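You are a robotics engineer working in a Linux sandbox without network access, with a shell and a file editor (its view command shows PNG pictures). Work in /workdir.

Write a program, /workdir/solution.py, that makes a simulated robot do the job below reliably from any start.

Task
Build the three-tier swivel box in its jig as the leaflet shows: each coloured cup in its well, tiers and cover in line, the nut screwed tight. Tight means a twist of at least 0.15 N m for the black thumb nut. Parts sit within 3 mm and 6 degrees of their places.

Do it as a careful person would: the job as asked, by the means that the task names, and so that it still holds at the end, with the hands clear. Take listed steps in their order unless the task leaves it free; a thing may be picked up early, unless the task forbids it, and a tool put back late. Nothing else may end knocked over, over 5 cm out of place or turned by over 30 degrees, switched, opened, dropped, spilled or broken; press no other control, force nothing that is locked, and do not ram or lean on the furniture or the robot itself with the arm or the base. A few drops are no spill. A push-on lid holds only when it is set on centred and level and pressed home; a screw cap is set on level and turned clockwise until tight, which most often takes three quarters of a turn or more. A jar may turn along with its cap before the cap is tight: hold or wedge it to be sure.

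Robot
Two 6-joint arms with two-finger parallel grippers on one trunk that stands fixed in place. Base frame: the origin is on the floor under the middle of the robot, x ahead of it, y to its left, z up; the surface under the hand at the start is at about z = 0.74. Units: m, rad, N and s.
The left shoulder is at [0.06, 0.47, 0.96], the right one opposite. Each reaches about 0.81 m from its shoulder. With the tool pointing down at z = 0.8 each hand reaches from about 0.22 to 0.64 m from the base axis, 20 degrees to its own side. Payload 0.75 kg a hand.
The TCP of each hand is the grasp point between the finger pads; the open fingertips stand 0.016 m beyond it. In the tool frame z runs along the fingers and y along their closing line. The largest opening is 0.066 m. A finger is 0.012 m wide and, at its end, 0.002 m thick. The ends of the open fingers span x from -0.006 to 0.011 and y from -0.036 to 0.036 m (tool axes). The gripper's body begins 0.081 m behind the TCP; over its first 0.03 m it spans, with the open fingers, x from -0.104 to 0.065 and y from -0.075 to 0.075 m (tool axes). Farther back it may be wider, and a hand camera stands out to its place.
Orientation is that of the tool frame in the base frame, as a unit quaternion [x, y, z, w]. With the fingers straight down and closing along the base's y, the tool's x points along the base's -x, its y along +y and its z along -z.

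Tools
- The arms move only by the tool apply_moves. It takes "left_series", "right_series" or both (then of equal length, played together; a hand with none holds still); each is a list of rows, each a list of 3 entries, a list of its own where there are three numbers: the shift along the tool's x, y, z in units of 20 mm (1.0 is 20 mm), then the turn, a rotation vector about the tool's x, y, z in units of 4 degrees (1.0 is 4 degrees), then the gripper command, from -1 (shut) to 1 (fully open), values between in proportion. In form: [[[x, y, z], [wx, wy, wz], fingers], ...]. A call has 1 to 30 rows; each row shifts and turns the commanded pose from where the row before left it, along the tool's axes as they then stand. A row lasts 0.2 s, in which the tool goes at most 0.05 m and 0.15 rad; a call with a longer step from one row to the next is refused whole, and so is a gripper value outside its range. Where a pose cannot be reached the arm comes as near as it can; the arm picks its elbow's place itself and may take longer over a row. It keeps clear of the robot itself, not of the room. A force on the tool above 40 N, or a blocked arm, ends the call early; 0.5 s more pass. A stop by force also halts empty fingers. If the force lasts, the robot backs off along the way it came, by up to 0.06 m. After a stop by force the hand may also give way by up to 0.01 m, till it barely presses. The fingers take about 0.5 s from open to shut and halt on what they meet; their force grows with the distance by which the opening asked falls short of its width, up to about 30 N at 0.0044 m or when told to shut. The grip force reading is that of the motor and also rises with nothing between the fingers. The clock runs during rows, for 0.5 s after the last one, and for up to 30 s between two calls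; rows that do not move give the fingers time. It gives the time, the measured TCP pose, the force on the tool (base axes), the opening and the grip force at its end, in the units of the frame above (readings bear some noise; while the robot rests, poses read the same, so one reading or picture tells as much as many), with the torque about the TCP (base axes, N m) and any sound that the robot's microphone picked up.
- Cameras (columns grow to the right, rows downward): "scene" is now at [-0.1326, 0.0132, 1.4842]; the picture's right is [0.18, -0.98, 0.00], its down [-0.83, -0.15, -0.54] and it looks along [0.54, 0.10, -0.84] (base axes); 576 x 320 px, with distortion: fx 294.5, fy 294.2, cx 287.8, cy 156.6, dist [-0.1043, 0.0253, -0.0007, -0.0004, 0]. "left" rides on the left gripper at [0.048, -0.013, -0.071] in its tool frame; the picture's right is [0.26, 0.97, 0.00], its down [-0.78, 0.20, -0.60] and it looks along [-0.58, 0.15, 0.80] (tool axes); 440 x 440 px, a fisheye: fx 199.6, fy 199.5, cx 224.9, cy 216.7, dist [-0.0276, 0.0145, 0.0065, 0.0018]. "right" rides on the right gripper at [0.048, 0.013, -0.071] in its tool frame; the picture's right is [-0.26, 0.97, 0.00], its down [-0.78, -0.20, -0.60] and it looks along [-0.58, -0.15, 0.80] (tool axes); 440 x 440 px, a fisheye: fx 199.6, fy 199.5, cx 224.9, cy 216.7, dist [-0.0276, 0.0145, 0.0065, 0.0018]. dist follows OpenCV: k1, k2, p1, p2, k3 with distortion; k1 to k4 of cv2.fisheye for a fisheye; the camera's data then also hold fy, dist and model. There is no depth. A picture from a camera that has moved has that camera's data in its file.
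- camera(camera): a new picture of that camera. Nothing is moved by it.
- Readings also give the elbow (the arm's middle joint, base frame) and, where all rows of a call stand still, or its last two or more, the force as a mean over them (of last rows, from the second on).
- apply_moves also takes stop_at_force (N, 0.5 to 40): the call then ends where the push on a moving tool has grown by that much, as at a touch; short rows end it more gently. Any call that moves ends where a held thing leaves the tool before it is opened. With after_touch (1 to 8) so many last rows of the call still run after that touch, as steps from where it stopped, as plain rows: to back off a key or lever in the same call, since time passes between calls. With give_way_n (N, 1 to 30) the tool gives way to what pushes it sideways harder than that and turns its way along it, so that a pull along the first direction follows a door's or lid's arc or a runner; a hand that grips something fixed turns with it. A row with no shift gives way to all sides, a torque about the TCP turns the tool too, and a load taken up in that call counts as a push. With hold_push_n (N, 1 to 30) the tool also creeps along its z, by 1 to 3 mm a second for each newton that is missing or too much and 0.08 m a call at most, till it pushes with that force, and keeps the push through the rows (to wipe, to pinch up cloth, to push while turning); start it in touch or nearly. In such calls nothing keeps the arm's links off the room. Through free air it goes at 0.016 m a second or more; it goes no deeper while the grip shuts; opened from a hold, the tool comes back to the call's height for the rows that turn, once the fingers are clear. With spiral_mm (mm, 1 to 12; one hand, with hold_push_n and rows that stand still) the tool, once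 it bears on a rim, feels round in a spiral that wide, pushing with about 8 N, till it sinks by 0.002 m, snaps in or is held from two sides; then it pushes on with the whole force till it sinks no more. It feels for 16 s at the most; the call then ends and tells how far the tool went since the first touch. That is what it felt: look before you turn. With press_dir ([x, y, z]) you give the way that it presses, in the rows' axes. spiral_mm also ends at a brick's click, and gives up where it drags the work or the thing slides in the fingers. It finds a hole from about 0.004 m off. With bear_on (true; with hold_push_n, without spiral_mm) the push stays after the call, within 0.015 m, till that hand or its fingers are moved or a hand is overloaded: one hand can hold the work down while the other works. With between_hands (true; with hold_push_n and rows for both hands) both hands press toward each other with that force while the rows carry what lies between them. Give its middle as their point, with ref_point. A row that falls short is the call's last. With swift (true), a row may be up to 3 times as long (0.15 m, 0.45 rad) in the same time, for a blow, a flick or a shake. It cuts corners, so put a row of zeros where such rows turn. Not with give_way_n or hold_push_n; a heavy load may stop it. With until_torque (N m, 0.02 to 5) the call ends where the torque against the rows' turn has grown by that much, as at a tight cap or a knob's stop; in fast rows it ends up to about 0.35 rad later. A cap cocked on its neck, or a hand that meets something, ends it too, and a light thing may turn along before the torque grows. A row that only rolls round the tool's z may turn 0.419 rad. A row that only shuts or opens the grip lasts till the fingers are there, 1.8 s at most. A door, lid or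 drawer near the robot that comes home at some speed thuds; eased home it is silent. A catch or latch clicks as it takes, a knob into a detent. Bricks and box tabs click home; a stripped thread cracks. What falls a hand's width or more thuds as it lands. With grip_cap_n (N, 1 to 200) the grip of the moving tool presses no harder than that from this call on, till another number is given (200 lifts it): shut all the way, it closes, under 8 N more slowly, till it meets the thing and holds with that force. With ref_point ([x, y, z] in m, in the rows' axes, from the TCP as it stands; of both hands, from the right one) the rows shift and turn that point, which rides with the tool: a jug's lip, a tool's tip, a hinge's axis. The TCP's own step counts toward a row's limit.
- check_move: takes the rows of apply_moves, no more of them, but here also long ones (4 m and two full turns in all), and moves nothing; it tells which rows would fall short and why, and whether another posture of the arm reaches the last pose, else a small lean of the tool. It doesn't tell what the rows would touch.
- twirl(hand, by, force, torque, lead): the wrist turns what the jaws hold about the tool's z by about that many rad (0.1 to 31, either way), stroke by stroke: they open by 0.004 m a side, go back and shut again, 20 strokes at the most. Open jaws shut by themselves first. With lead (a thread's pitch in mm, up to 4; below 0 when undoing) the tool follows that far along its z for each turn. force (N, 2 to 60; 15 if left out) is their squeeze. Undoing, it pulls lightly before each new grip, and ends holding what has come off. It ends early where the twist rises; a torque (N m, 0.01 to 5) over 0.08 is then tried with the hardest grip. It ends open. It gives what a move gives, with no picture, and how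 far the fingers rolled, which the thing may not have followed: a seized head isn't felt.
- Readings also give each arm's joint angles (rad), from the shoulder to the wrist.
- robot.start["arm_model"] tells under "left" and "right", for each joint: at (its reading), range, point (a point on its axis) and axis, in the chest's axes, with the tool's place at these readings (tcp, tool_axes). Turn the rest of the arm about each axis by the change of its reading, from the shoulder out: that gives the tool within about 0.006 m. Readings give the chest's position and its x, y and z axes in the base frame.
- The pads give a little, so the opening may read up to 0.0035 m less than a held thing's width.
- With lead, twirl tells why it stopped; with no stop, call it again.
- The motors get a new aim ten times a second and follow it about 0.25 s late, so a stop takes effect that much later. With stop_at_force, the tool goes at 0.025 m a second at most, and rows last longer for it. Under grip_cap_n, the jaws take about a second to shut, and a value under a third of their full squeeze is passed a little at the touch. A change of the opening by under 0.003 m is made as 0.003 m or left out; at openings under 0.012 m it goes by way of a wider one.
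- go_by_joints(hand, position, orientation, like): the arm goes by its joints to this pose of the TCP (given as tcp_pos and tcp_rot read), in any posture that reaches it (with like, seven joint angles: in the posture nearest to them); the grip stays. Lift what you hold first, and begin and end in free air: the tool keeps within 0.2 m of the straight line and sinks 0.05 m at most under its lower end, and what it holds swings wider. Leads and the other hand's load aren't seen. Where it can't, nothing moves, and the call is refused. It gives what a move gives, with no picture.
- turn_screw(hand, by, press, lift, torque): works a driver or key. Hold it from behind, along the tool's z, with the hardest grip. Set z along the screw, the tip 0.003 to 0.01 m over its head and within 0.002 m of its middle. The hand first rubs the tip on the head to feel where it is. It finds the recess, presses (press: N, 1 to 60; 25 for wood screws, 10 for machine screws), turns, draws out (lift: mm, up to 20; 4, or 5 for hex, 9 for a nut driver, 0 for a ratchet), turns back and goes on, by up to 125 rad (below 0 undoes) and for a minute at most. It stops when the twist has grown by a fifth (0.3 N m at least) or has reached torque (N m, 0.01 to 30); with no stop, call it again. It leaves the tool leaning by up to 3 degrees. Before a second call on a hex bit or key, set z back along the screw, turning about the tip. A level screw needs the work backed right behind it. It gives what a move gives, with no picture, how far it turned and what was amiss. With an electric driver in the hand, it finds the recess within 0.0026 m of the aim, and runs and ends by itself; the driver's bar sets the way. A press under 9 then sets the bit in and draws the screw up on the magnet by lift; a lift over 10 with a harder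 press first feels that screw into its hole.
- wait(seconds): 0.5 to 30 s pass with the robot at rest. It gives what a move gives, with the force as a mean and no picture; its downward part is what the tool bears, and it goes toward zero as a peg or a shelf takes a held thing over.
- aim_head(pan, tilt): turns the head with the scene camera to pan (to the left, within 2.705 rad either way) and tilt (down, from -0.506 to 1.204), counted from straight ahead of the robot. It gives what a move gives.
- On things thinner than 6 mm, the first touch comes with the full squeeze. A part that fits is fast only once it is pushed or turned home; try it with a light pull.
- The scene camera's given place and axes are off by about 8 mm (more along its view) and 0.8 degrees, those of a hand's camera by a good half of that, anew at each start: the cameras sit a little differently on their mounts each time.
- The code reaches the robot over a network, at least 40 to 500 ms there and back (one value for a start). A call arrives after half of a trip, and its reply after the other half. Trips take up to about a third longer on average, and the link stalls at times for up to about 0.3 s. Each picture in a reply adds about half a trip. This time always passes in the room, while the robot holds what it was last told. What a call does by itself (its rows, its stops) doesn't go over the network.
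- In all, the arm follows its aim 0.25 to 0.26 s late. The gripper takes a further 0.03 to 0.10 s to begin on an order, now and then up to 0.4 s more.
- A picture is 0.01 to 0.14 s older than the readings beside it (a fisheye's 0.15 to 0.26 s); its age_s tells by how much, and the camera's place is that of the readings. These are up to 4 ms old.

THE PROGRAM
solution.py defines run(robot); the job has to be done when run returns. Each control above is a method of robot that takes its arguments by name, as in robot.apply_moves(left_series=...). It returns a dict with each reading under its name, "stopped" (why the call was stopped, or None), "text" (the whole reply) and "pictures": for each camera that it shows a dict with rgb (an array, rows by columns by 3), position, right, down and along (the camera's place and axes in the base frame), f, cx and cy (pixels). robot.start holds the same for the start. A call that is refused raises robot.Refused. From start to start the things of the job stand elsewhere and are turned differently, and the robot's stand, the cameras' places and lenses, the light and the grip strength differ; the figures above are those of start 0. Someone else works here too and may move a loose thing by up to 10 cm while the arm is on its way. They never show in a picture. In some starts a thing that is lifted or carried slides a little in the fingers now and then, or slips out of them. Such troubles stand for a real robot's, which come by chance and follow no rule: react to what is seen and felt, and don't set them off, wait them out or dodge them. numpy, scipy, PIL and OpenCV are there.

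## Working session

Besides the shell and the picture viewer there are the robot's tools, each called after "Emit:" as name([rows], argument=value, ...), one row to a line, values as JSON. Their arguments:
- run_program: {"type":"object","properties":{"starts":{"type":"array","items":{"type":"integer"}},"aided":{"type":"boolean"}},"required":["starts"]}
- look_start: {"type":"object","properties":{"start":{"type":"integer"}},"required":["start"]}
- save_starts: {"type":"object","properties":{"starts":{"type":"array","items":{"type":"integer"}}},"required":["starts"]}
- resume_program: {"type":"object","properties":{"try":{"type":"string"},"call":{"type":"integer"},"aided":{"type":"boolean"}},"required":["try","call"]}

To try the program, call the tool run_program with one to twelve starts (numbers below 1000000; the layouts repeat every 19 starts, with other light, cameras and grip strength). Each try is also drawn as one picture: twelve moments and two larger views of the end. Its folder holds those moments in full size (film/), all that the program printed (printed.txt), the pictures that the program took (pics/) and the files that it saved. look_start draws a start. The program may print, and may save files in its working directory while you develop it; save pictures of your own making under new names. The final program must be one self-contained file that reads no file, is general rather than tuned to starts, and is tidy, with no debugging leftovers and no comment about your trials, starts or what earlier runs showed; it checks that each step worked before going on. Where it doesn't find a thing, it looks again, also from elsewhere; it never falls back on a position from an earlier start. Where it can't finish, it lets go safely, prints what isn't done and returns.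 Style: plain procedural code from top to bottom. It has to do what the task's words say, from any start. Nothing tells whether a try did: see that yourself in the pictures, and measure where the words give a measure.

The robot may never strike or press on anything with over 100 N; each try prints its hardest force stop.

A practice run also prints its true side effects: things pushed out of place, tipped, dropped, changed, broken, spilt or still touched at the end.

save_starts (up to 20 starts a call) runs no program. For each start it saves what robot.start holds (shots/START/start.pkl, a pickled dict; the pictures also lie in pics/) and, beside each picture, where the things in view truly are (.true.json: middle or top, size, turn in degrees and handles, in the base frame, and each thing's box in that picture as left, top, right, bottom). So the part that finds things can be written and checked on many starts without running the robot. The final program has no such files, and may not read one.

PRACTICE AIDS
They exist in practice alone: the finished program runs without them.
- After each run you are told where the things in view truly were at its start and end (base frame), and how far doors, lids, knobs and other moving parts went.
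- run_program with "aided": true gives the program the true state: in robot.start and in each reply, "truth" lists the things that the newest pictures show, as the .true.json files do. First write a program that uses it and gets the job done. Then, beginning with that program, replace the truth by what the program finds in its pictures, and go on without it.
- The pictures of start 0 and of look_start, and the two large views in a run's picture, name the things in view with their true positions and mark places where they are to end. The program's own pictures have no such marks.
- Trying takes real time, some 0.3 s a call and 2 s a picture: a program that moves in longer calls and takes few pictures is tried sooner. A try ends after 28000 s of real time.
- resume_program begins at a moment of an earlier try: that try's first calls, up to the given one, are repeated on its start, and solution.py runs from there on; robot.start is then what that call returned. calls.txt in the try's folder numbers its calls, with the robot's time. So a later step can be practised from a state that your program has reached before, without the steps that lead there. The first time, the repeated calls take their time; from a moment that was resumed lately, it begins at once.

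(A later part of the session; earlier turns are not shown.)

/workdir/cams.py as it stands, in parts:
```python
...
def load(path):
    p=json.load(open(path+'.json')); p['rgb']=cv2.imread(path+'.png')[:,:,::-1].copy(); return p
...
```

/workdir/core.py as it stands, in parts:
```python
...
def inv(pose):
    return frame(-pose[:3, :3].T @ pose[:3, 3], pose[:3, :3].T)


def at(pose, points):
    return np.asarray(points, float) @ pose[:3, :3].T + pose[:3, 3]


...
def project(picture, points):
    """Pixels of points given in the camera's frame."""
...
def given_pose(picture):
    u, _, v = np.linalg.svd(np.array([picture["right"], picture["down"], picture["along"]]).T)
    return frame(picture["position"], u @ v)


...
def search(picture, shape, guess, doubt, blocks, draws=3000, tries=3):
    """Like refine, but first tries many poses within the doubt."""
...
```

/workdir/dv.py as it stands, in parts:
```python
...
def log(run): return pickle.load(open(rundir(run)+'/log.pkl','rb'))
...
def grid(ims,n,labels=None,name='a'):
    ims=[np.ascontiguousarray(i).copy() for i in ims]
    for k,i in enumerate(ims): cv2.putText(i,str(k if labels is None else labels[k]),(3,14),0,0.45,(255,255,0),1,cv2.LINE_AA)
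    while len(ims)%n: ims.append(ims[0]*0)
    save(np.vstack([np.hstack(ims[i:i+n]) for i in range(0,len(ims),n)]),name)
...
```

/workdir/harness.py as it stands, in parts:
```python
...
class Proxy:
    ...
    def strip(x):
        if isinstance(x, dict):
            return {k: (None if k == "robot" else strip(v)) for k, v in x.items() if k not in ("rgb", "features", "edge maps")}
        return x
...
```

Emit:
run_program(starts=[274,270,278,271,268,266,267,269,272,273], aided=true)

```text
start 274: the program ran to its end; ended at 1259 s after 601 calls; force stops 0; side effects: none; picture: runs/027_start274/film.png
truly, at the start (base frame, m): pale tier middle [0.564, 0.27, 0.751], turned -32.0 degrees; dark tier middle [0.573, -0.174, 0.751], turned 108.0 degrees; swivel cover middle [0.396, -0.34, 0.746], turned 64.0 degrees; little lacquered cup middle [0.389, 0.155, 0.748], turned 15.0 degrees; little lacquered cup middle [0.388, -0.057, 0.748], turned 6.0 degrees; little lacquered cup middle [0.441, -0.177, 0.748], turned -91.0 degrees; little lacquered cup middle [0.418, 0.084, 0.748], turned -173.0 degrees; little lacquered cup middle [0.408, 0.232, 0.748], turned -87.0 degrees; little lacquered cup middle [0.519, 0.129, 0.748], turned 106.0 degrees; black thumb nut middle [0.356, -0.159, 0.752], turned -3.0 degrees; bottom tier middle [0.5, -0.02, 0.793], turned -90.0 degrees; leaflet middle [0.743, -0.017, 0.873], turned -90.0 degrees
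truly, at the end (base frame, m): pale tier middle [0.5, -0.02, 0.778], turned -91.0 degrees; dark tier middle [0.5, -0.02, 0.801], turned -90.0 degrees; swivel cover middle [0.5, -0.02, 0.819], turned -90.0 degrees; brass collar middle [0.5, -0.069, 0.829], turned -118.0 degrees; black thumb nut middle [0.5, -0.07, 0.845], turned -73.0 degrees; stepped roof middle [0.4, -0.64, 0.769], turned -90.0 degrees; grooved post middle [0.55, -0.512, 0.797], turned -90.0 degrees; grooved post middle [0.55, -0.578, 0.797], turned 0.0 degrees; grooved post middle [0.55, -0.642, 0.797], turned -90.0 degrees
truly, parts that move: door lever turns from 0 (shut) to 40 (open) degrees: -0 at the start, -0 to -0 on the way, -0 at the end
The box is built and the nut is tight.
calls 601 t 1259.2 cpu 61

start 270: the program ran to its end; ended at 1036 s after 646 calls; force stops 0; side effects: none; picture: runs/027_start270/film.png
truly, at the start (base frame, m): pale tier middle [0.518, 0.229, 0.751], turned -88.0 degrees; dark tier middle [0.632, -0.188, 0.751], turned -110.0 degrees; swivel cover middle [0.528, -0.234, 0.746], turned 100.0 degrees; little lacquered cup middle [0.461, -0.008, 0.748], turned 9.0 degrees; little lacquered cup middle [0.357, 0.113, 0.748], turned 172.0 degrees; little lacquered cup middle [0.722, 0.327, 0.748], turned 132.0 degrees; little lacquered cup middle [0.42, 0.24, 0.748], turned -52.0 degrees; little lacquered cup middle [0.436, 0.067, 0.748], turned -145.0 degrees; little lacquered cup middle [0.402, 0.185, 0.748], turned 93.0 degrees; brass collar middle [0.644, 0.115, 0.744], turned 153.0 degrees; black thumb nut middle [0.411, -0.173, 0.752], turned 179.0 degrees; bottom tier middle [0.55, 0.03, 0.793], turned -90.0 degrees
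truly, at the end (base frame, m): pale tier middle [0.55, 0.03, 0.778], turned -91.0 degrees; dark tier middle [0.55, 0.03, 0.801], turned -90.0 degrees; swivel cover middle [0.55, 0.03, 0.819], turned -90.0 degrees; brass collar middle [0.55, -0.02, 0.829], turned 171.0 degrees; black thumb nut middle [0.55, -0.02, 0.845], turned 78.0 degrees; stepped roof middle [0.45, -0.59, 0.769], turned -90.0 degrees; grooved post middle [0.6, -0.462, 0.797], turned -90.0 degrees
truly, parts that move: door lever turns from 0 (shut) to 40 (open) degrees: -0 at the start, -0 to -0 on the way, -0 at the end
The box is built and the nut is tight.
calls 646 t 1035.8 cpu 60

start 278: the program ran to its end; ended at 1020 s after 639 calls; force stops 0; side effects: none; picture: runs/027_start278/film.png
truly, at the start (base frame, m): pale tier middle [0.562, 0.158, 0.751], turned -142.0 degrees; dark tier middle [0.414, -0.105, 0.751], turned 2.0 degrees; swivel cover middle [0.59, -0.267, 0.746], turned 1.0 degrees; little lacquered cup middle [0.393, -0.006, 0.748], turned 64.0 degrees; little lacquered cup middle [0.348, 0.209, 0.748], turned -102.0 degrees; little lacquered cup middle [0.681, 0.257, 0.748], turned 67.0 degrees; little lacquered cup middle [0.639, -0.076, 0.748], turned -129.0 degrees; little lacquered cup middle [0.477, 0.353, 0.748], turned 21.0 degrees; little lacquered cup middle [0.556, 0.334, 0.748], turned -91.0 degrees; brass collar middle [0.437, -0.176, 0.744], turned -147.0 degrees; black thumb nut middle [0.367, 0.083, 0.752], turned 112.0 degrees; bottom tier middle [0.55, -0.02, 0.793], turned -90.0 degrees
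truly, at the end (base frame, m): pale tier middle [0.55, -0.02, 0.778], turned -91.0 degrees; dark tier middle [0.55, -0.02, 0.801], turned -91.0 degrees; swivel cover middle [0.55, -0.021, 0.819], turned -91.0 degrees; brass collar middle [0.549, -0.07, 0.829], turned -92.0 degrees; black thumb nut middle [0.549, -0.07, 0.845], turned 51.0 degrees; stepped roof middle [0.45, -0.64, 0.769], turned -90.0 degrees; grooved post middle [0.6, -0.512, 0.797], turned -90.0 degrees
truly, parts that move: door lever turns from 0 (shut) to 40 (open) degrees: -0 at the start, -0 to -0 on the way, -0 at the end
The box is built and the nut is tight.
calls 639 t 1019.7 cpu 58

start 271: the program ran to its end; ended at 1185 s after 597 calls; force stops 0; side effects: none; picture: runs/027_start271/film.png
truly, at the start (base frame, m): pale tier middle [0.578, 0.077, 0.751], turned -135.0 degrees; dark tier middle [0.681, -0.395, 0.751], turned -139.0 degrees; swivel cover middle [0.59, -0.273, 0.746], turned -9.0 degrees; little lacquered cup middle [0.622, 0.206, 0.748], turned 92.0 degrees; little lacquered cup middle [0.461, 0.089, 0.748], turned -151.0 degrees; little lacquered cup middle [0.471, -0.196, 0.748], turned 170.0 degrees; little lacquered cup middle [0.338, 0.174, 0.748], turned 15.0 degrees; little lacquered cup middle [0.35, -0.001, 0.748], turned 22.0 degrees; little lacquered cup middle [0.463, -0.121, 0.748], turned -53.0 degrees; brass collar middle [0.342, -0.178, 0.744], turned -167.0 degrees; black thumb nut middle [0.447, -0.306, 0.752], turned -179.0 degrees; bottom tier middle [0.55, -0.12, 0.793], turned -90.0 degrees
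truly, at the end (base frame, m): pale tier middle [0.55, -0.12, 0.778], turned -91.0 degrees; dark tier middle [0.549, -0.12, 0.801], turned -90.0 degrees; swivel cover middle [0.549, -0.12, 0.819], turned -90.0 degrees; little lacquered cup middle [0.55, -0.084, 0.756], turned 45.0 degrees; little lacquered cup middle [0.55, -0.13, 0.756], turned 116.0 degrees; little lacquered cup middle [0.548, -0.084, 0.802], turned 3.0 degrees; little lacquered cup middle [0.548, -0.129, 0.802], turned -28.0 degrees; black thumb nut middle [0.55, -0.17, 0.845], turned -30.0 degrees
truly, parts that move: door lever turns from 0 (shut) to 40 (open) degrees: -0 at the start, -0 to -0 on the way, -0 at the end
!! 193 stopped in row 5 (right hand): the held thing left the tool; the comma []
The box is built and the nut is tight.
calls 597 t 1185.0 cpu 60

start 268: the program ran to its end; ended at 1019 s after 595 calls; force stops 0; side effects: none; picture: runs/027_start268/film.png
truly, at the start (base frame, m): pale tier middle [0.567, 0.3, 0.751], turned 76.0 degrees; dark tier middle [0.582, -0.133, 0.751], turned -82.0 degrees; swivel cover middle [0.441, -0.267, 0.746], turned -92.0 degrees; little lacquered cup middle [0.405, 0.392, 0.748], turned 171.0 degrees; little lacquered cup middle [0.454, 0.334, 0.748], turned 153.0 degrees; little lacquered cup middle [0.329, 0.113, 0.748], turned -80.0 degrees; little lacquered cup middle [0.403, -0.07, 0.748], turned -57.0 degrees; little lacquered cup middle [0.422, 0.07, 0.748], turned -92.0 degrees; little lacquered cup middle [0.565, 0.168, 0.748], turned -112.0 degrees; brass collar middle [0.375, -0.003, 0.744], turned -82.0 degrees; black thumb nut middle [0.31, -0.317, 0.752], turned -160.0 degrees; bottom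 tier middle [0.5, 0.03, 0.793], turned -90.0 degrees; leaflet middle [0.743, 0.017, 0.873], turned -88.0 degrees
truly, at the end (base frame, m): pale tier middle [0.5, 0.029, 0.778], turned -91.0 degrees; dark tier middle [0.5, 0.029, 0.801], turned -90.0 degrees; swivel cover middle [0.5, 0.029, 0.819], turned -90.0 degrees; brass collar middle [0.5, -0.02, 0.829], turned -71.0 degrees; black thumb nut middle [0.499, -0.02, 0.845], turned -151.0 degrees; stepped roof middle [0.4, -0.59, 0.769], turned -90.0 degrees; grooved post middle [0.55, -0.462, 0.797], turned -90.0 degrees; grooved post middle [0.55, -0.528, 0.797], turned 0.0 degrees; grooved post middle [0.55, -0.592, 0.797], turned -90.0 degrees; post holder middle [0.55, -0.56, 0.75], turned -90.0 degrees
The box is built and the nut is tight.
calls 595 t 1018.5 cpu 59

start 266: the program ran to its end; ended at 992 s after 502 calls; force stops 0; side effects: none; picture: runs/027_start266/film.png
truly, at the start (base frame, m): pale tier middle [0.544, 0.073, 0.751], turned 164.0 degrees; dark tier middle [0.498, -0.336, 0.751], turned -18.0 degrees; swivel cover middle [0.369, -0.339, 0.746], turned -113.0 degrees; little lacquered cup middle [0.593, -0.182, 0.748], turned -72.0 degrees; little lacquered cup middle [0.421, 0.304, 0.748], turned -126.0 degrees; little lacquered cup middle [0.414, -0.17, 0.748], turned -60.0 degrees; little lacquered cup middle [0.492, -0.238, 0.748], turned -30.0 degrees; little lacquered cup middle [0.373, 0.192, 0.748], turned 122.0 degrees; little lacquered cup middle [0.356, -0.072, 0.748], turned 14.0 degrees; brass collar middle [0.408, -0.094, 0.744], turned -38.0 degrees; black thumb nut middle [0.312, -0.178, 0.752], turned 66.0 degrees; bottom tier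 middle [0.5, -0.07, 0.793], turned -90.0 degrees
truly, at the end (base frame, m): pale tier middle [0.5, -0.07, 0.778], turned -91.0 degrees; dark tier middle [0.5, -0.07, 0.801], turned -90.0 degrees; swivel cover middle [0.5, -0.07, 0.819], turned -90.0 degrees; brass collar middle [0.499, -0.12, 0.829], turned -95.0 degrees; black thumb nut middle [0.5, -0.12, 0.845], turned 14.0 degrees; grooved post middle [0.55, -0.562, 0.797], turned -90.0 degrees; stepped roof middle [0.4, -0.69, 0.769], turned -90.0 degrees
truly, parts that move: door lever turns from 0 (shut) to 40 (open) degrees: -0 at the start, -0 to -0 on the way, -0 at the end
The box is built and the nut is tight.
calls 502 t 991.8 cpu 55

start 267: the program ran to its end; ended at 879 s after 486 calls; force stops 0; side effects: none; picture: runs/027_start267/film.png
truly, at the start (base frame, m): pale tier middle [0.555, 0.292, 0.751], turned -112.0 degrees; dark tier middle [0.505, -0.261, 0.751], turned -76.0 degrees; swivel cover middle [0.344, -0.334, 0.746], turned -8.0 degrees; little lacquered cup middle [0.356, -0.002, 0.748], turned -107.0 degrees; little lacquered cup middle [0.308, 0.286, 0.748], turned -23.0 degrees; little lacquered cup middle [0.254, -0.109, 0.748], turned -98.0 degrees; little lacquered cup middle [0.259, -0.046, 0.748], turned 6.0 degrees; little lacquered cup middle [0.539, 0.114, 0.748], turned -115.0 degrees; little lacquered cup middle [0.354, 0.086, 0.748], turned -98.0 degrees; brass collar middle [0.468, -0.147, 0.744], turned -6.0 degrees; black thumb nut middle [0.341, -0.149, 0.752], turned 163.0 degrees; bottom tier middle [0.45, -0.02, 0.793], turned -90.0 degrees; leaflet middle [0.69, -0.004, 0.873], turned -90.0 degrees
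truly, at the end (base frame, m): pale tier middle [0.45, -0.02, 0.778], turned -91.0 degrees; dark tier middle [0.45, -0.02, 0.801], turned -91.0 degrees; swivel cover middle [0.45, -0.02, 0.819], turned -91.0 degrees; little lacquered cup middle [0.45, 0.017, 0.802], turned -105.0 degrees; little lacquered cup middle [0.45, -0.029, 0.802], turned -103.0 degrees; brass collar middle [0.45, -0.069, 0.829], turned 35.0 degrees; black thumb nut middle [0.45, -0.07, 0.845], turned 119.0 degrees; grooved post middle [0.5, -0.512, 0.797], turned -90.0 degrees; stepped roof middle [0.35, -0.64, 0.769], turned -90.0 degrees; grooved post middle [0.5, -0.578, 0.797], turned 0.0 degrees; grooved post middle [0.5, -0.642, 0.797], turned -90.0 degrees; post holder middle [0.5, -0.61, 0.75], turned -90.0 degrees
truly, parts that move: door lever turns from 0 (shut) to 40 (open) degrees: -0 at the start, -0 to -0 on the way, -0 at the end
The box is built and the nut is tight.
calls 486 t 879.3 cpu 56

start 269: the program ran to its end; ended at 993 s after 480 calls; force stops 0; side effects: none; picture: runs/027_start269/film.png
truly, at the start (base frame, m): pale tier middle [0.426, 0.249, 0.751], turned -21.0 degrees; dark tier middle [0.537, -0.331, 0.751], turned 8.0 degrees; swivel cover middle [0.392, -0.318, 0.746], turned 44.0 degrees; little lacquered cup middle [0.396, 0.092, 0.748], turned -22.0 degrees; little lacquered cup middle [0.262, 0.144, 0.748], turned 31.0 degrees; little lacquered cup middle [0.541, 0.036, 0.748], turned 23.0 degrees; little lacquered cup middle [0.275, -0.083, 0.748], turned -30.0 degrees; little lacquered cup middle [0.287, 0.207, 0.748], turned 85.0 degrees; little lacquered cup middle [0.502, 0.16, 0.748], turned -6.0 degrees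; brass collar middle [0.543, -0.067, 0.744], turned 136.0 degrees; black thumb nut middle [0.362, -0.172, 0.752], turned 104.0 degrees; bottom tier middle [0.45, -0.07, 0.793], turned -90.0 degrees; leaflet middle [0.688, -0.065, 0.873], turned -91.0 degrees
truly, at the end (base frame, m): pale tier middle [0.45, -0.07, 0.778], turned -91.0 degrees; dark tier middle [0.45, -0.07, 0.801], turned -91.0 degrees; swivel cover middle [0.45, -0.07, 0.819], turned -91.0 degrees; brass collar middle [0.449, -0.12, 0.829], turned 100.0 degrees; black thumb nut middle [0.45, -0.12, 0.845], turned 65.0 degrees; grooved post middle [0.5, -0.562, 0.797], turned -90.0 degrees; stepped roof middle [0.35, -0.69, 0.769], turned -90.0 degrees; grooved post middle [0.5, -0.628, 0.797], turned 0.0 degrees
truly, parts that move: door lever turns from 0 (shut) to 40 (open) degrees: -0 at the start, -0 to -0 on the way, -0 at the end
The box is built and the nut is tight.
calls 480 t 993.0 cpu 56

start 272: the program ran to its end; ended at 1100 s after 631 calls; force stops 0; side effects: none; picture: runs/027_start272/film.png
truly, at the start (base frame, m): pale tier middle [0.494, 0.166, 0.751], turned -102.0 degrees; dark tier middle [0.42, -0.226, 0.751], turned -101.0 degrees; swivel cover middle [0.313, -0.102, 0.746], turned 77.0 degrees; little lacquered cup middle [0.397, 0.165, 0.748], turned 149.0 degrees; little lacquered cup middle [0.477, 0.277, 0.748], turned -168.0 degrees; little lacquered cup middle [0.574, 0.126, 0.748], turned -83.0 degrees; little lacquered cup middle [0.407, -0.079, 0.748], turned -175.0 degrees; little lacquered cup middle [0.306, 0.195, 0.748], turned 151.0 degrees; little lacquered cup middle [0.557, 0.282, 0.748], turned -91.0 degrees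; black thumb nut middle [0.374, 0.063, 0.752], turned -20.0 degrees; bottom tier middle [0.5, -0.02, 0.793], turned -90.0 degrees; leaflet middle [0.719, 0.058, 0.873], turned -91.0 degrees
truly, at the end (base frame, m): pale tier middle [0.5, -0.02, 0.778], turned -91.0 degrees; dark tier middle [0.5, -0.02, 0.801], turned -90.0 degrees; swivel cover middle [0.5, -0.02, 0.819], turned -90.0 degrees; little lacquered cup middle [0.501, 0.016, 0.802], turned -141.0 degrees; little lacquered cup middle [0.5, -0.029, 0.802], turned -85.0 degrees; brass collar middle [0.5, -0.07, 0.829], turned 74.0 degrees; black thumb nut middle [0.5, -0.07, 0.845], turned -153.0 degrees; stepped roof middle [0.4, -0.64, 0.769], turned -90.0 degrees; grooved post middle [0.55, -0.512, 0.797], turned -90.0 degrees; grooved post middle [0.55, -0.577, 0.797], turned 0.0 degrees
truly, parts that move: door lever turns from 0 (shut) to 40 (open) degrees: -0 at the start, -0 to -0 on the way, -0 at the end
!! 267 stopped in row 5 (right hand): the held thing left the tool; the comma []
The box is built and the nut is tight.
calls 631 t 1099.5 cpu 57

start 273: the program ran to its end; ended at 990 s after 542 calls; force stops 0; side effects: none; picture: runs/027_start273/film.png
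truly, at the start (base frame, m): pale tier middle [0.532, 0.227, 0.751], turned -171.0 degrees; dark tier middle [0.437, -0.237, 0.751], turned 84.0 degrees; swivel cover middle [0.252, -0.276, 0.746], turned -153.0 degrees; little lacquered cup middle [0.28, 0.345, 0.748], turned 71.0 degrees; little lacquered cup middle [0.257, 0.15, 0.748], turned -167.0 degrees; little lacquered cup middle [0.48, -0.042, 0.748], turned -101.0 degrees; little lacquered cup middle [0.413, -0.138, 0.748], turned 95.0 degrees; little lacquered cup middle [0.31, -0.104, 0.748], turned 101.0 degrees; little lacquered cup middle [0.285, 0.059, 0.748], turned 53.0 degrees; brass collar middle [0.264, -0.054, 0.744], turned 168.0 degrees; black thumb nut middle [0.28, -0.161, 0.752], turned 118.0 degrees; bottom tier middle [0.4, -0.02, 0.793], turned -90.0 degrees; leaflet middle [0.632, -0.082, 0.873], turned -92.0 degrees
truly, at the end (base frame, m): pale tier middle [0.4, -0.02, 0.778], turned -91.0 degrees; dark tier middle [0.4, -0.021, 0.801], turned -91.0 degrees; swivel cover middle [0.4, -0.021, 0.819], turned -91.0 degrees; brass collar middle [0.399, -0.071, 0.829], turned -137.0 degrees; black thumb nut middle [0.4, -0.07, 0.845], turned 63.0 degrees; grooved post middle [0.45, -0.512, 0.797], turned -90.0 degrees; grooved post middle [0.45, -0.578, 0.797], turned 0.0 degrees; stepped roof middle [0.3, -0.64, 0.769], turned -90.0 degrees; grooved post middle [0.45, -0.642, 0.797], turned -90.0 degrees; post holder middle [0.45, -0.61, 0.75], turned -90.0 degrees; grooved post middle [0.45, -0.707, 0.797], turned 180.0 degrees; door lever middle [0.665, 0.611, 1.021], turned to -0.0 degrees (shut 0.0, open 40.0)
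truly, parts that move: door lever turns from 0 (shut) to 40 (open) degrees: -0 at the start, -0 to -0 on the way, -0 at the end
The box is built and the nut is tight.
calls 542 t 990.2 cpu 61
```

```bash
cd /workdir; cat t23.py; python t23.py 274 270 278 271 268 266 267 269 272 273 2>&1 | cut -c1-400
```

```text
from dv import *
for run in sys.argv[1:]:
    run=os.path.basename(glob.glob('runs/*start'+run)[-1]); L=log(run); n0=[e['n'] for e in L if e['kind']=='snap' and e['tag']=='tighten'][0]; o=run[-3:]+' grip%.0f'%max(e['reply'].get('right_grip_force',0) for e in L if e['kind']=='call')
    for e in L:
        if e.get('n',0)<n0: continue
        if e['kind']=='say' and e['what'][0] in '|0-': o+=' '+e['what']
        if e['kind']=='call' and e['name']=='camera': o+=' <%s>'%[x[2] for x in truth_at(run,e['n'],'nut')]
    print(o)
274 grip33 <[144.0]> <[144.0]> | 5.5 <[144.0]> <[144.0]> <[144.0]> | 5.5 <[144.0]> -0.01 -0.02 0.01 -0.01 -0.04 0.04 -0.03 | 5.9 <[4.0]> 0.12 0.13 0.14 0.22 0.06 0.11 0.22 | 6.3 <[-72.0]> 0.21 0.24 <[-73.0]> <[-73.0]>
270 grip34 <[-62.0]> <[-62.0]> | 5.6 <[-62.0]> 0.01 0.00 -0.01 0.07 | 5.8 <[-143.0]> 0.13 0.02 0.13 0.08 | 6.0 <[138.0]> 0.17 0.17 0.28 0.23 | 6.2 <[85.0]> 0.19 0.19 0.16 0.15 | 6.4 <[79.0]> 0.23 0.24 <[78.0]> <[78.0]>
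278 grip24 <[-108.0]> <[-108.0]> | 5.6 <[-108.0]> 0.07 0.02 0.11 0.07 0.07 | 5.8 <[153.0]> 0.10 0.04 0.01 0.08 0.18 | 6.1 <[70.0]> 0.27 0.07 -0.01 0.06 0.14 | 6.4 <[54.0]> 0.04 0.04 -0.02 0.15 0.25 | 6.7 <[52.0]> 0.05 0.04 0.02 0.30 0.24 <[51.0]> <[51.0]>
271 grip34 <[2.0]> <[2.0]> | 5.5 <[2.0]> <[2.0]> 0.04 0.01 0.01 0.02 -0.03 0.04 0.00 0.09 0.03 | 6.0 <[-174.0]> 0.01 0.05 0.02 -0.03 -0.01 0.02 0.05 0.08 0.13 | 6.5 <[12.0]> 0.20 0.28 0.17 0.16 0.25 0.33 <[-30.0]> <[-30.0]>
268 grip34 <[62.0]> <[62.0]> | 5.6 <[62.0]> -0.02 -0.09 0.03 -0.01 0.05 | 5.8 <[-28.0]> 0.04 0.04 0.04 0.04 0.09 | 6.1 <[-118.0]> 0.22 0.19 0.08 0.13 0.30 | 6.3 <[-146.0]> <[-146.0]> 0.19 0.02 0.13 0.15 0.19 | 6.6 <[-148.0]> 0.12 0.09 0.14 0.30 0.14 | 6.8 <[-149.0]> 0.10 0.12 0.11 0.19 0.05 | 7.1 <[-150.0]> 0.11 0.12 0.18 0.22 <[-151.0]> <[-151.0]>
266 grip34 <[-136.0]> <[-136.0]> | 5.5 <[-136.0]> 0.06 0.01 0.03 0.01 0.02 0.09 0.07 0.10 0.14 | 6.0 <[49.0]> 0.20 0.20 0.33 0.14 0.17 0.08 0.17 0.20 0.24 <[14.0]> <[14.0]>
267 grip25 <[-35.0]> <[-35.0]> | 5.6 <[-35.0]> 0.07 0.03 0.02 0.09 0.03 0.07 0.07 0.14 0.08 0.21 0.31 0.32 | 6.2 <[120.0]> 0.26 <[119.0]> <[119.0]>
269 grip26 <[-97.0]> <[-97.0]> | 5.6 <[-97.0]> 0.04 0.02 0.03 0.12 0.01 0.09 0.11 0.09 0.11 0.24 0.28 0.14 | 6.2 <[68.0]> 0.33 0.24 <[65.0]> <[65.0]>
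272 grip23 <[134.0]> <[134.0]> | 5.5 <[134.0]> <[134.0]> <[134.0]> | 5.5 <[134.0]> <[134.0]> <[134.0]> 0.07 0.04 0.11 -0.04 0.01 -0.00 0.03 | 5.9 <[-3.0]> 0.02 -0.01 -0.03 0.06 0.02 0.07 0.15 | 6.3 <[-126.0]> 0.21 0.05 0.09 0.11 0.12 0.22 0.09 | 6.7 <[-148.0]> 0.07 0.13 0.12 0.14 0.17 0.18 0.06 | 7.0 <[-150.0]> 0.12 0.08 0.07 0.06 0.19 0.25 0.11 | 7.4 <[-152.0]> 0.11 0.11 <[-153.0]> <[-153.0]>
273 grip34 <[-87.0]> <[-87.0]> | 5.6 <[-87.0]> <[-87.0]> 0.10 0.03 0.05 0.09 0.07 0.06 0.07 0.09 0.15 0.27 0.19 0.22 | 6.2 <[65.0]> 0.18 0.29 0.27 <[63.0]> <[63.0]>
```

```bash
cd /workdir; python - <<'E'
from dv import *
import re
for r in sorted(glob.glob('runs/027*')):
    r=r[5:]; L=log(r)
    says=[(e['n'],e['what']) for e in L if e['kind']=='say']
    print(r[-3:], [ (n,w.strip()[:40]) for n,w in says if re.search('LOST|COCKED|BLOCKED|PUTBACK|ASTRAY|SLID|drag|missing \[.+\]',w)], 'dips',sum(w.startswith('dip') for n,w in says),'legs',sum(e['kind']=='leg' for e in L))
E
```

```text
266 [] dips 5 legs 12
267 [] dips 5 legs 11
268 [] dips 9 legs 11
269 [] dips 5 legs 12
270 [(206, 'LOST')] dips 6 legs 14
271 [(193, 'LOST'), (200, 'LOST')] dips 5 legs 15
272 [(267, 'LOST')] dips 9 legs 13
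273 [(58, 'COCKED0.62[3.7,5.3,7.1]'), (66, 'COCKED0.64[6.6,-0.9,6.6]')] dips 8 legs 12
274 [(81, 'drag left [0.1,-0.8,-0.6] [-15.6,88.6,0.'), (200, 'SLID[-1.0,-0.1,-9.1][0.1,4.4,0.1]')] dips 6 legs 14
278 [] dips 10 legs 14<stdin>:6: SyntaxWarning: invalid escape sequence '\['
```

```bash
cd /workdir; ls shots/3 shots/3/pics; python - <<'E'
from dv import *
ims=[];lab=[]
for r in sorted(glob.glob('runs/027*'))+sorted(glob.glob('runs/022*')):
    f=sorted(glob.glob(r+'/pics/*scene*.png'))[-1]; p=json.load(open(f[:-4]+'.json')); p['rgb']=cv2.imread(f)[:,:,::-1].copy(); p['pose']=given_pose(p)
    t=[x for e in log(r[5:]) if e['kind']=='call' and e['reply'].get('truth') for x in (e['reply']['truth']['things'] if isinstance(e['reply']['truth'],dict) else e['reply']['truth']) if x['name']=='leaflet'][0]
    c=project(p,at(inv(p['pose']),np.array(t['centre'])))
    ims.append(cv2.resize(cv2.getRectSubPix(p['rgb'],(130,90),tuple(map(float,c))),None,fx=2.4,fy=2.4,interpolation=cv2.INTER_CUBIC)); lab.append(int(r[-3:])%19)
grid(ims,5,lab)
E
```

```text
shots/3:
pics
start.pkl

shots/3/pics:
000_left.json
000_left.png
000_left.true.json
000_right.json
000_right.png
000_right.true.json
000_scene.json
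000_scene.png
000_scene.true.json
```

View /workdir/v/a.png

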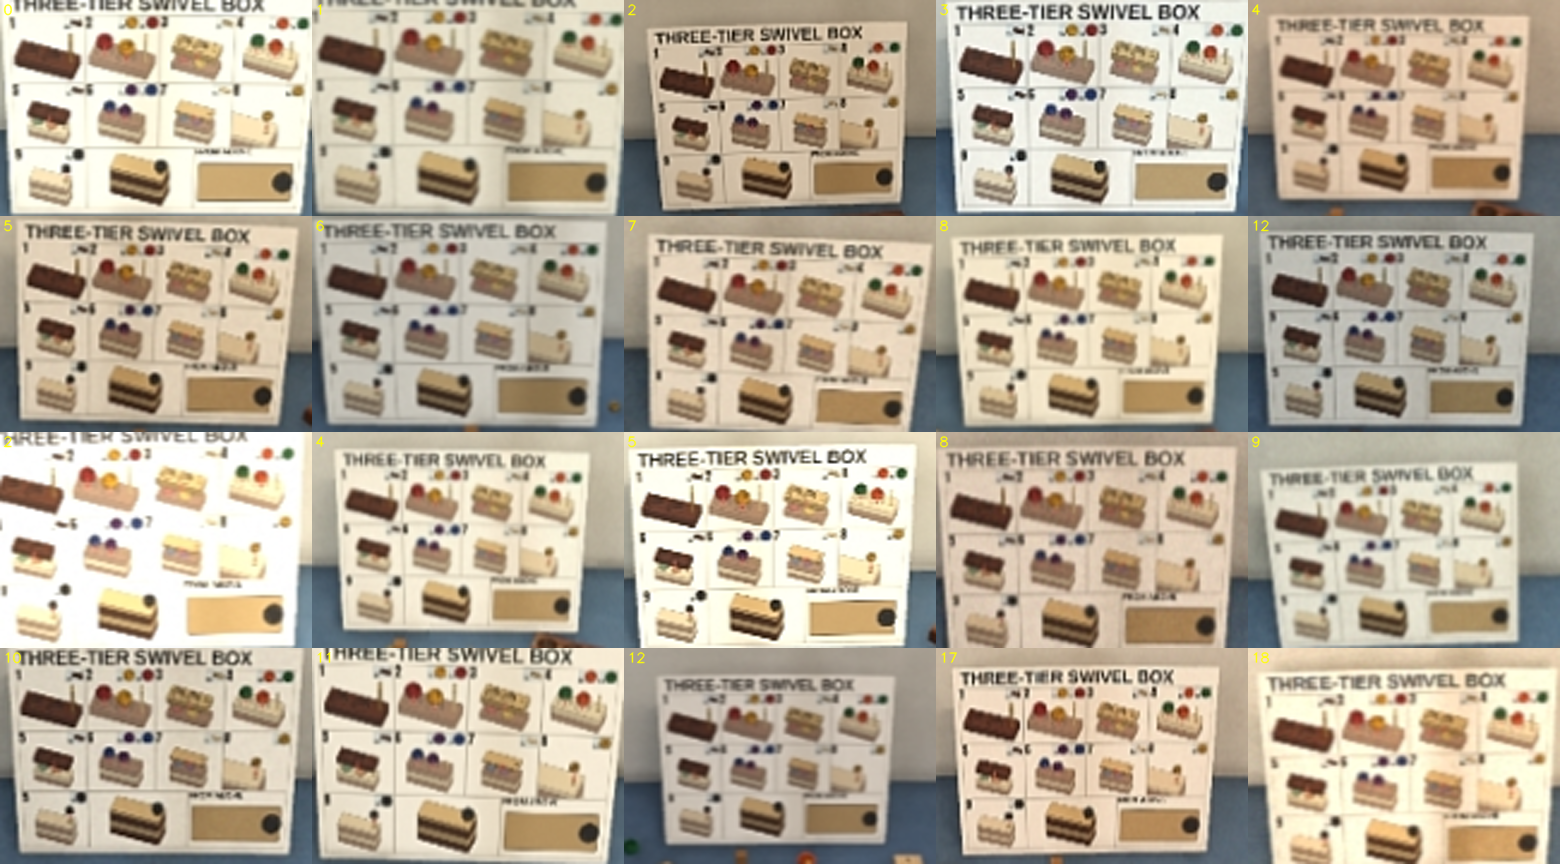

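Emit:
run_program(starts=[275,276,277,279,280,281,282,283,284], aided=true)

```text
start 275: the program ran to its end; ended at 914 s after 588 calls; force stops 0; side effects: none; picture: runs/028_start275/film.png
truly, at the start (base frame, m): pale tier middle [0.379, 0.385, 0.751], turned 33.0 degrees; dark tier middle [0.548, -0.146, 0.751], turned 152.0 degrees; swivel cover middle [0.371, -0.163, 0.746], turned 150.0 degrees; little lacquered cup middle [0.387, 0.203, 0.748], turned 97.0 degrees; little lacquered cup middle [0.311, 0.004, 0.748], turned 159.0 degrees; little lacquered cup middle [0.587, 0.149, 0.748], turned -32.0 degrees; little lacquered cup middle [0.315, 0.134, 0.748], turned -161.0 degrees; little lacquered cup middle [0.59, 0.084, 0.748], turned -146.0 degrees; little lacquered cup middle [0.564, 0.229, 0.748], turned 75.0 degrees; brass collar middle [0.39, 0.065, 0.744], turned -85.0 degrees; black thumb nut middle [0.566, -0.27, 0.752], turned -72.0 degrees; bottom tier middle [0.5, 0.03, 0.793], turned -90.0 degrees; leaflet middle [0.742, 0.125, 0.873], turned -88.0 degrees; grooved post middle [0.55, -0.462, 0.797], turned -90.0 degrees
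truly, at the end (base frame, m): pale tier middle [0.5, 0.03, 0.778], turned -90.0 degrees; dark tier middle [0.5, 0.03, 0.801], turned -91.0 degrees; swivel cover middle [0.5, 0.03, 0.819], turned -91.0 degrees; brass collar middle [0.499, -0.02, 0.829], turned -86.0 degrees; black thumb nut middle [0.5, -0.02, 0.845], turned -90.0 degrees; stepped roof middle [0.4, -0.59, 0.769], turned -90.0 degrees; grooved post middle [0.55, -0.462, 0.797], turned -90.0 degrees; grooved post middle [0.55, -0.528, 0.797], turned 0.0 degrees; grooved post middle [0.55, -0.592, 0.797], turned -90.0 degrees
truly, parts that move: door lever turns from 0 (shut) to 40 (open) degrees: -0 at the start, -0 to -0 on the way, -0 at the end
The box is built and the nut is tight.
calls 588 t 914.1 cpu 54

start 276: the program ran to its end; ended at 960 s after 477 calls; force stops 0; side effects: none; picture: runs/028_start276/film.png
truly, at the start (base frame, m): pale tier middle [0.432, 0.149, 0.751], turned -100.0 degrees; dark tier middle [0.552, -0.271, 0.751], turned -83.0 degrees; swivel cover middle [0.369, -0.322, 0.746], turned 91.0 degrees; little lacquered cup middle [0.351, 0.273, 0.748], turned 35.0 degrees; little lacquered cup middle [0.342, 0.135, 0.748], turned -106.0 degrees; little lacquered cup middle [0.377, 0.035, 0.748], turned 124.0 degrees; little lacquered cup middle [0.567, -0.136, 0.748], turned -52.0 degrees; little lacquered cup middle [0.579, 0.116, 0.748], turned 89.0 degrees; little lacquered cup middle [0.488, 0.3, 0.748], turned -118.0 degrees; brass collar middle [0.478, -0.229, 0.744], turned 84.0 degrees; black thumb nut middle [0.64, -0.312, 0.752], turned -177.0 degrees; bottom tier middle [0.5, -0.07, 0.793], turned -90.0 degrees; leaflet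 middle [0.75, -0.008, 0.873], turned -90.0 degrees
truly, at the end (base frame, m): pale tier middle [0.5, -0.07, 0.778], turned -90.0 degrees; dark tier middle [0.5, -0.07, 0.801], turned -90.0 degrees; swivel cover middle [0.5, -0.07, 0.819], turned -90.0 degrees; little lacquered cup middle [0.499, -0.034, 0.802], turned 101.0 degrees; little lacquered cup middle [0.499, -0.08, 0.802], turned -83.0 degrees; brass collar middle [0.499, -0.12, 0.829], turned 128.0 degrees; black thumb nut middle [0.499, -0.12, 0.845], turned 163.0 degrees; grooved post middle [0.55, -0.562, 0.797], turned -90.0 degrees; stepped roof middle [0.4, -0.69, 0.769], turned -90.0 degrees; grooved post middle [0.55, -0.628, 0.797], turned 0.0 degrees
truly, parts that move: door lever turns from 0 (shut) to 40 (open) degrees: -0 at the start, -0 to -0 on the way, -0 at the end
The box is built and the nut is tight.
calls 477 t 959.8 cpu 50

start 277: the program ran to its end; ended at 922 s after 541 calls; force stops 1, the hardest at 40 N; side effects: none; picture: runs/028_start277/film.png
truly, at the start (base frame, m): pale tier middle [0.316, 0.007, 0.751], turned -5.0 degrees; dark tier middle [0.392, -0.141, 0.751], turned 60.0 degrees; swivel cover middle [0.419, -0.344, 0.746], turned 119.0 degrees; little lacquered cup middle [0.387, 0.262, 0.748], turned 27.0 degrees; little lacquered cup middle [0.427, 0.169, 0.748], turned -146.0 degrees; little lacquered cup middle [0.59, 0.256, 0.748], turned -97.0 degrees; little lacquered cup middle [0.528, 0.155, 0.748], turned 124.0 degrees; little lacquered cup middle [0.297, -0.13, 0.748], turned 140.0 degrees; little lacquered cup middle [0.277, 0.221, 0.748], turned -12.0 degrees; brass collar middle [0.475, -0.171, 0.744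], turned -152.0 degrees; black thumb nut middle [0.515, -0.242, 0.752], turned 25.0 degrees; bottom tier middle [0.45, 0.03, 0.793], turned -90.0 degrees; grooved post middle [0.5, -0.462, 0.797], turned -90.0 degrees; leaflet middle [0.693, -0.031, 0.873], turned -92.0 degrees; grooved post middle [0.5, -0.528, 0.797], turned 0.0 degrees
truly, at the end (base frame, m): pale tier middle [0.45, 0.029, 0.778], turned -90.0 degrees; dark tier middle [0.45, 0.029, 0.801], turned -90.0 degrees; swivel cover middle [0.45, 0.03, 0.819], turned -90.0 degrees; brass collar middle [0.45, -0.02, 0.829], turned -128.0 degrees; black thumb nut middle [0.449, -0.02, 0.845], turned 6.0 degrees; grooved post middle [0.5, -0.462, 0.797], turned -90.0 degrees; stepped roof middle [0.35, -0.59, 0.769], turned -90.0 degrees; grooved post middle [0.5, -0.528, 0.797], turned 0.0 degrees; grooved post middle [0.5, -0.592, 0.797], turned -90.0 degrees; post holder middle [0.5, -0.56, 0.75], turned -90.0 degrees; grooved post middle [0.5, -0.657, 0.797], turned 180.0 degrees
truly, parts that move: door lever turns from 0 (shut) to 40 (open) degrees: -0 at the start, -0 to -0 on the way, -0 at the end
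!! 25 stopped in row 14 (left hand): the force on the tool passed its limit  []
The box is built and the nut is tight.
calls 541 t 922.3 cpu 55

start 279: the program ran to its end; ended at 972 s after 488 calls; force stops 0; side effects: none; picture: runs/028_start279/film.png
truly, at the start (base frame, m): pale tier middle [0.343, -0.088, 0.751], turned -37.0 degrees; dark tier middle [0.479, -0.405, 0.751], turned 91.0 degrees; swivel cover middle [0.364, -0.291, 0.746], turned 103.0 degrees; little lacquered cup middle [0.244, -0.092, 0.748], turned -12.0 degrees; little lacquered cup middle [0.386, 0.094, 0.748], turned 69.0 degrees; little lacquered cup middle [0.245, 0.181, 0.748], turned 176.0 degrees; little lacquered cup middle [0.39, 0.196, 0.748], turned 147.0 degrees; little lacquered cup middle [0.355, 0.031, 0.748], turned -175.0 degrees; little lacquered cup middle [0.458, 0.077, 0.748], turned -3.0 degrees; brass collar middle [0.273, -0.259, 0.744], turned -18.0 degrees; black thumb nut middle [0.331, -0.182, 0.752], turned 160.0 degrees; bottom tier middle [0.45, -0.12, 0.793], turned -90.0 degrees; leaflet middle [0.657, -0.037, 0.873], turned -98.0 degrees; grooved post middle [0.5, -0.612, 0.797], turned -90.0 degrees
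truly, at the end (base frame, m): pale tier middle [0.45, -0.12, 0.778], turned -91.0 degrees; dark tier middle [0.45, -0.12, 0.801], turned -91.0 degrees; swivel cover middle [0.45, -0.12, 0.819], turned -90.0 degrees; brass collar middle [0.45, -0.17, 0.829], turned -53.0 degrees; black thumb nut middle [0.449, -0.17, 0.845], turned 107.0 degrees; grooved post middle [0.5, -0.612, 0.797], turned -90.0 degrees; stepped roof middle [0.35, -0.74, 0.769], turned -90.0 degrees; grooved post middle [0.5, -0.678, 0.797], turned 0.0 degrees
truly, parts that move: door lever turns from 0 (shut) to 40 (open) degrees: -0 at the start, -0 to -0 on the way, -0 at the end
The box is built and the nut is tight.
calls 488 t 972.0 cpu 53

start 280: the program ran to its end; ended at 1021 s after 527 calls; force stops 0; side effects: none; picture: runs/028_start280/film.png
truly, at the start (base frame, m): pale tier middle [0.323, -0.109, 0.751], turned -176.0 degrees; dark tier middle [0.565, -0.403, 0.751], turned -81.0 degrees; swivel cover middle [0.361, -0.383, 0.746], turned -31.0 degrees; little lacquered cup middle [0.43, -0.255, 0.748], turned 143.0 degrees; little lacquered cup middle [0.262, 0.024, 0.748], turned 4.0 degrees; little lacquered cup middle [0.411, 0.203, 0.748], turned 88.0 degrees; little lacquered cup middle [0.271, 0.134, 0.748], turned -31.0 degrees; little lacquered cup middle [0.375, 0.034, 0.748], turned 62.0 degrees; little lacquered cup middle [0.508, 0.118, 0.748], turned -5.0 degrees; brass collar middle [0.55, -0.147, 0.744], turned 84.0 degrees; black thumb nut middle [0.309, -0.271, 0.752], turned -15.0 degrees; bottom tier middle [0.45, -0.12, 0.793], turned -90.0 degrees; leaflet middle [0.698, -0.102, 0.873], turned -91.0 degrees
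truly, at the end (base frame, m): pale tier middle [0.45, -0.12, 0.778], turned -91.0 degrees; dark tier middle [0.45, -0.12, 0.801], turned -90.0 degrees; swivel cover middle [0.45, -0.12, 0.819], turned -90.0 degrees; brass collar middle [0.45, -0.17, 0.829], turned 102.0 degrees; black thumb nut middle [0.449, -0.17, 0.845], turned -61.0 degrees; grooved post middle [0.5, -0.612, 0.797], turned -90.0 degrees; grooved post middle [0.5, -0.678, 0.797], turned 0.0 degrees; stepped roof middle [0.35, -0.74, 0.769], turned -90.0 degrees
truly, parts that move: door lever turns from 0 (shut) to 40 (open) degrees: -0 at the start, -0 to -0 on the way, -0 at the end
The box is built and the nut is tight.
calls 527 t 1020.6 cpu 57

start 281: the program ran to its end; ended at 874 s after 519 calls; force stops 0; side effects: none; picture: runs/028_start281/film.png
truly, at the start (base frame, m): pale tier middle [0.465, 0.194, 0.751], turned -66.0 degrees; dark tier middle [0.485, -0.317, 0.751], turned -97.0 degrees; swivel cover middle [0.375, -0.118, 0.746], turned -88.0 degrees; little lacquered cup middle [0.36, 0.078, 0.748], turned -66.0 degrees; little lacquered cup middle [0.541, 0.079, 0.748], turned 14.0 degrees; little lacquered cup middle [0.265, 0.007, 0.748], turned 21.0 degrees; little lacquered cup middle [0.404, 0.318, 0.748], turned -67.0 degrees; little lacquered cup middle [0.359, 0.215, 0.748], turned 106.0 degrees; little lacquered cup middle [0.33, 0.353, 0.748], turned -56.0 degrees; black thumb nut middle [0.303, -0.239, 0.752], turned 89.0 degrees; bottom tier middle [0.45, -0.02, 0.793], turned -90.0 degrees
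truly, at the end (base frame, m): pale tier middle [0.45, -0.02, 0.778], turned -91.0 degrees; dark tier middle [0.45, -0.02, 0.801], turned -91.0 degrees; swivel cover middle [0.45, -0.02, 0.819], turned -91.0 degrees; little lacquered cup middle [0.45, 0.016, 0.802], turned 141.0 degrees; little lacquered cup middle [0.449, -0.031, 0.802], turned -32.0 degrees; brass collar middle [0.449, -0.07, 0.829], turned 72.0 degrees; black thumb nut middle [0.45, -0.07, 0.845], turned 98.0 degrees; grooved post middle [0.5, -0.512, 0.797], turned -90.0 degrees; stepped roof middle [0.35, -0.64, 0.769], turned -90.0 degrees; grooved post middle [0.5, -0.578, 0.797], turned 0.0 degrees; grooved post middle [0.5, -0.642, 0.797], turned -90.0 degrees; post holder middle [0.5, -0.61, 0.75], turned -90.0 degrees
truly, parts that move: door lever turns from 0 (shut) to 40 (open) degrees: -0 at the start, -0 to -0 on the way, -0 at the end
The box is built and the nut is tight.
calls 519 t 873.9 cpu 51

start 282: the program ran to its end; ended at 1053 s after 607 calls; force stops 0; side effects: none; picture: runs/028_start282/film.png
truly, at the start (base frame, m): pale tier middle [0.482, 0.345, 0.751], turned -120.0 degrees; dark tier middle [0.527, 0.151, 0.751], turned -88.0 degrees; swivel cover middle [0.463, -0.117, 0.746], turned -69.0 degrees; little lacquered cup middle [0.354, 0.247, 0.748], turned 155.0 degrees; little lacquered cup middle [0.447, 0.24, 0.748], turned 127.0 degrees; little lacquered cup middle [0.284, 0.202, 0.748], turned 110.0 degrees; little lacquered cup middle [0.329, 0.063, 0.748], turned -83.0 degrees; little lacquered cup middle [0.253, 0.085, 0.748], turned 105.0 degrees; little lacquered cup middle [0.261, 0.368, 0.748], turned 153.0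 degrees; brass collar middle [0.349, -0.186, 0.744], turned 122.0 degrees; black thumb nut middle [0.368, -0.044, 0.752], turned -110.0 degrees; bottom tier middle [0.45, 0.08, 0.793], turned -90.0 degrees; leaflet middle [0.696, 0.091, 0.873], turned -91.0 degrees
truly, at the end (base frame, m): pale tier middle [0.45, 0.08, 0.778], turned -91.0 degrees; dark tier middle [0.45, 0.08, 0.801], turned -90.0 degrees; swivel cover middle [0.45, 0.08, 0.819], turned -90.0 degrees; brass collar middle [0.449, 0.031, 0.829], turned -142.0 degrees; black thumb nut middle [0.449, 0.03, 0.845], turned -152.0 degrees; stepped roof middle [0.35, -0.54, 0.769], turned -90.0 degrees; grooved post middle [0.5, -0.412, 0.797], turned -90.0 degrees; grooved post middle [0.5, -0.478, 0.797], turned 0.0 degrees; grooved post middle [0.5, -0.542, 0.797], turned -90.0 degrees; post holder middle [0.5, -0.51, 0.75], turned -90.0 degrees; grooved post middle [0.5, -0.607, 0.797], turned 180.0 degrees
The box is built and the nut is tight.
calls 607 t 1052.5 cpu 61

start 283: the program ran to its end; ended at 907 s after 536 calls; force stops 0; side effects: none; picture: runs/028_start283/film.png
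truly, at the start (base frame, m): pale tier middle [0.548, 0.206, 0.751], turned 91.0 degrees; dark tier middle [0.487, -0.31, 0.751], turned -162.0 degrees; swivel cover middle [0.351, -0.188, 0.746], turned -3.0 degrees; little lacquered cup middle [0.314, 0.169, 0.748], turned 96.0 degrees; little lacquered cup middle [0.334, 0.286, 0.748], turned -134.0 degrees; little lacquered cup middle [0.368, -0.001, 0.748], turned -37.0 degrees; little lacquered cup middle [0.331, 0.079, 0.748], turned -101.0 degrees; little lacquered cup middle [0.341, -0.101, 0.748], turned 53.0 degrees; little lacquered cup middle [0.552, 0.054, 0.748], turned -59.0 degrees; brass collar middle [0.481, 0.073, 0.744], turned 171.0 degrees; black thumb nut middle [0.312, -0.279, 0.752], turned 19.0 degrees; bottom tier middle [0.5, -0.07, 0.793], turned -90.0 degrees
truly, at the end (base frame, m): pale tier middle [0.5, -0.07, 0.778], turned -91.0 degrees; dark tier middle [0.5, -0.07, 0.801], turned -91.0 degrees; swivel cover middle [0.5, -0.07, 0.819], turned -90.0 degrees; brass collar middle [0.5, -0.12, 0.829], turned 149.0 degrees; black thumb nut middle [0.5, -0.12, 0.845], turned -59.0 degrees; grooved post middle [0.55, -0.562, 0.797], turned -90.0 degrees; stepped roof middle [0.4, -0.69, 0.769], turned -90.0 degrees; grooved post middle [0.55, -0.628, 0.797], turned 0.0 degrees
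truly, parts that move: door lever turns from 0 (shut) to 40 (open) degrees: -0 at the start, -0 to -0 on the way, -0 at the end
The box is built and the nut is tight.
calls 536 t 907.3 cpu 54

start 284: the program ran to its end; ended at 921 s after 510 calls; force stops 0; side effects: none; picture: runs/028_start284/film.png
truly, at the start (base frame, m): pale tier middle [0.483, -0.011, 0.751], turned -90.0 degrees; dark tier middle [0.546, -0.325, 0.751], turned -92.0 degrees; swivel cover middle [0.318, -0.294, 0.746], turned 171.0 degrees; little lacquered cup middle [0.317, -0.088, 0.748], turned 171.0 degrees; little lacquered cup middle [0.254, 0.029, 0.748], turned -100.0 degrees; little lacquered cup middle [0.425, 0.319, 0.748], turned -124.0 degrees; little lacquered cup middle [0.307, 0.21, 0.748], turned 29.0 degrees; little lacquered cup middle [0.233, -0.046, 0.748], turned -126.0 degrees; little lacquered cup middle [0.4, 0.154, 0.748], turned -16.0 degrees; brass collar middle [0.392, -0.187, 0.744], turned 153.0 degrees; black thumb nut middle [0.33, 0.145, 0.752], turned -58.0 degrees; bottom tier middle [0.4, -0.02, 0.793], turned -90.0 degrees; leaflet middle [0.63, 0.006, 0.873], turned -88.0 degrees; grooved post middle [0.45, -0.512, 0.797], turned -90.0 degrees
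truly, at the end (base frame, m): pale tier middle [0.4, -0.021, 0.778], turned -91.0 degrees; dark tier middle [0.4, -0.021, 0.801], turned -91.0 degrees; swivel cover middle [0.4, -0.021, 0.819], turned -91.0 degrees; brass collar middle [0.399, -0.071, 0.829], turned 171.0 degrees; black thumb nut middle [0.4, -0.07, 0.845], turned -58.0 degrees; grooved post middle [0.45, -0.512, 0.797], turned -90.0 degrees; grooved post middle [0.45, -0.578, 0.797], turned 0.0 degrees; stepped roof middle [0.3, -0.64, 0.769], turned -90.0 degrees; grooved post middle [0.45, -0.642, 0.797], turned -90.0 degrees; post holder middle [0.45, -0.61, 0.75], turned -90.0 degrees; grooved post middle [0.45, -0.707, 0.797], turned 180.0 degrees
truly, parts that move: door lever turns from 0 (shut) to 40 (open) degrees: -0 at the start, -0 to -0 on the way, -0 at the end
The box is built and the nut is tight.
calls 510 t 921.0 cpu 58
```

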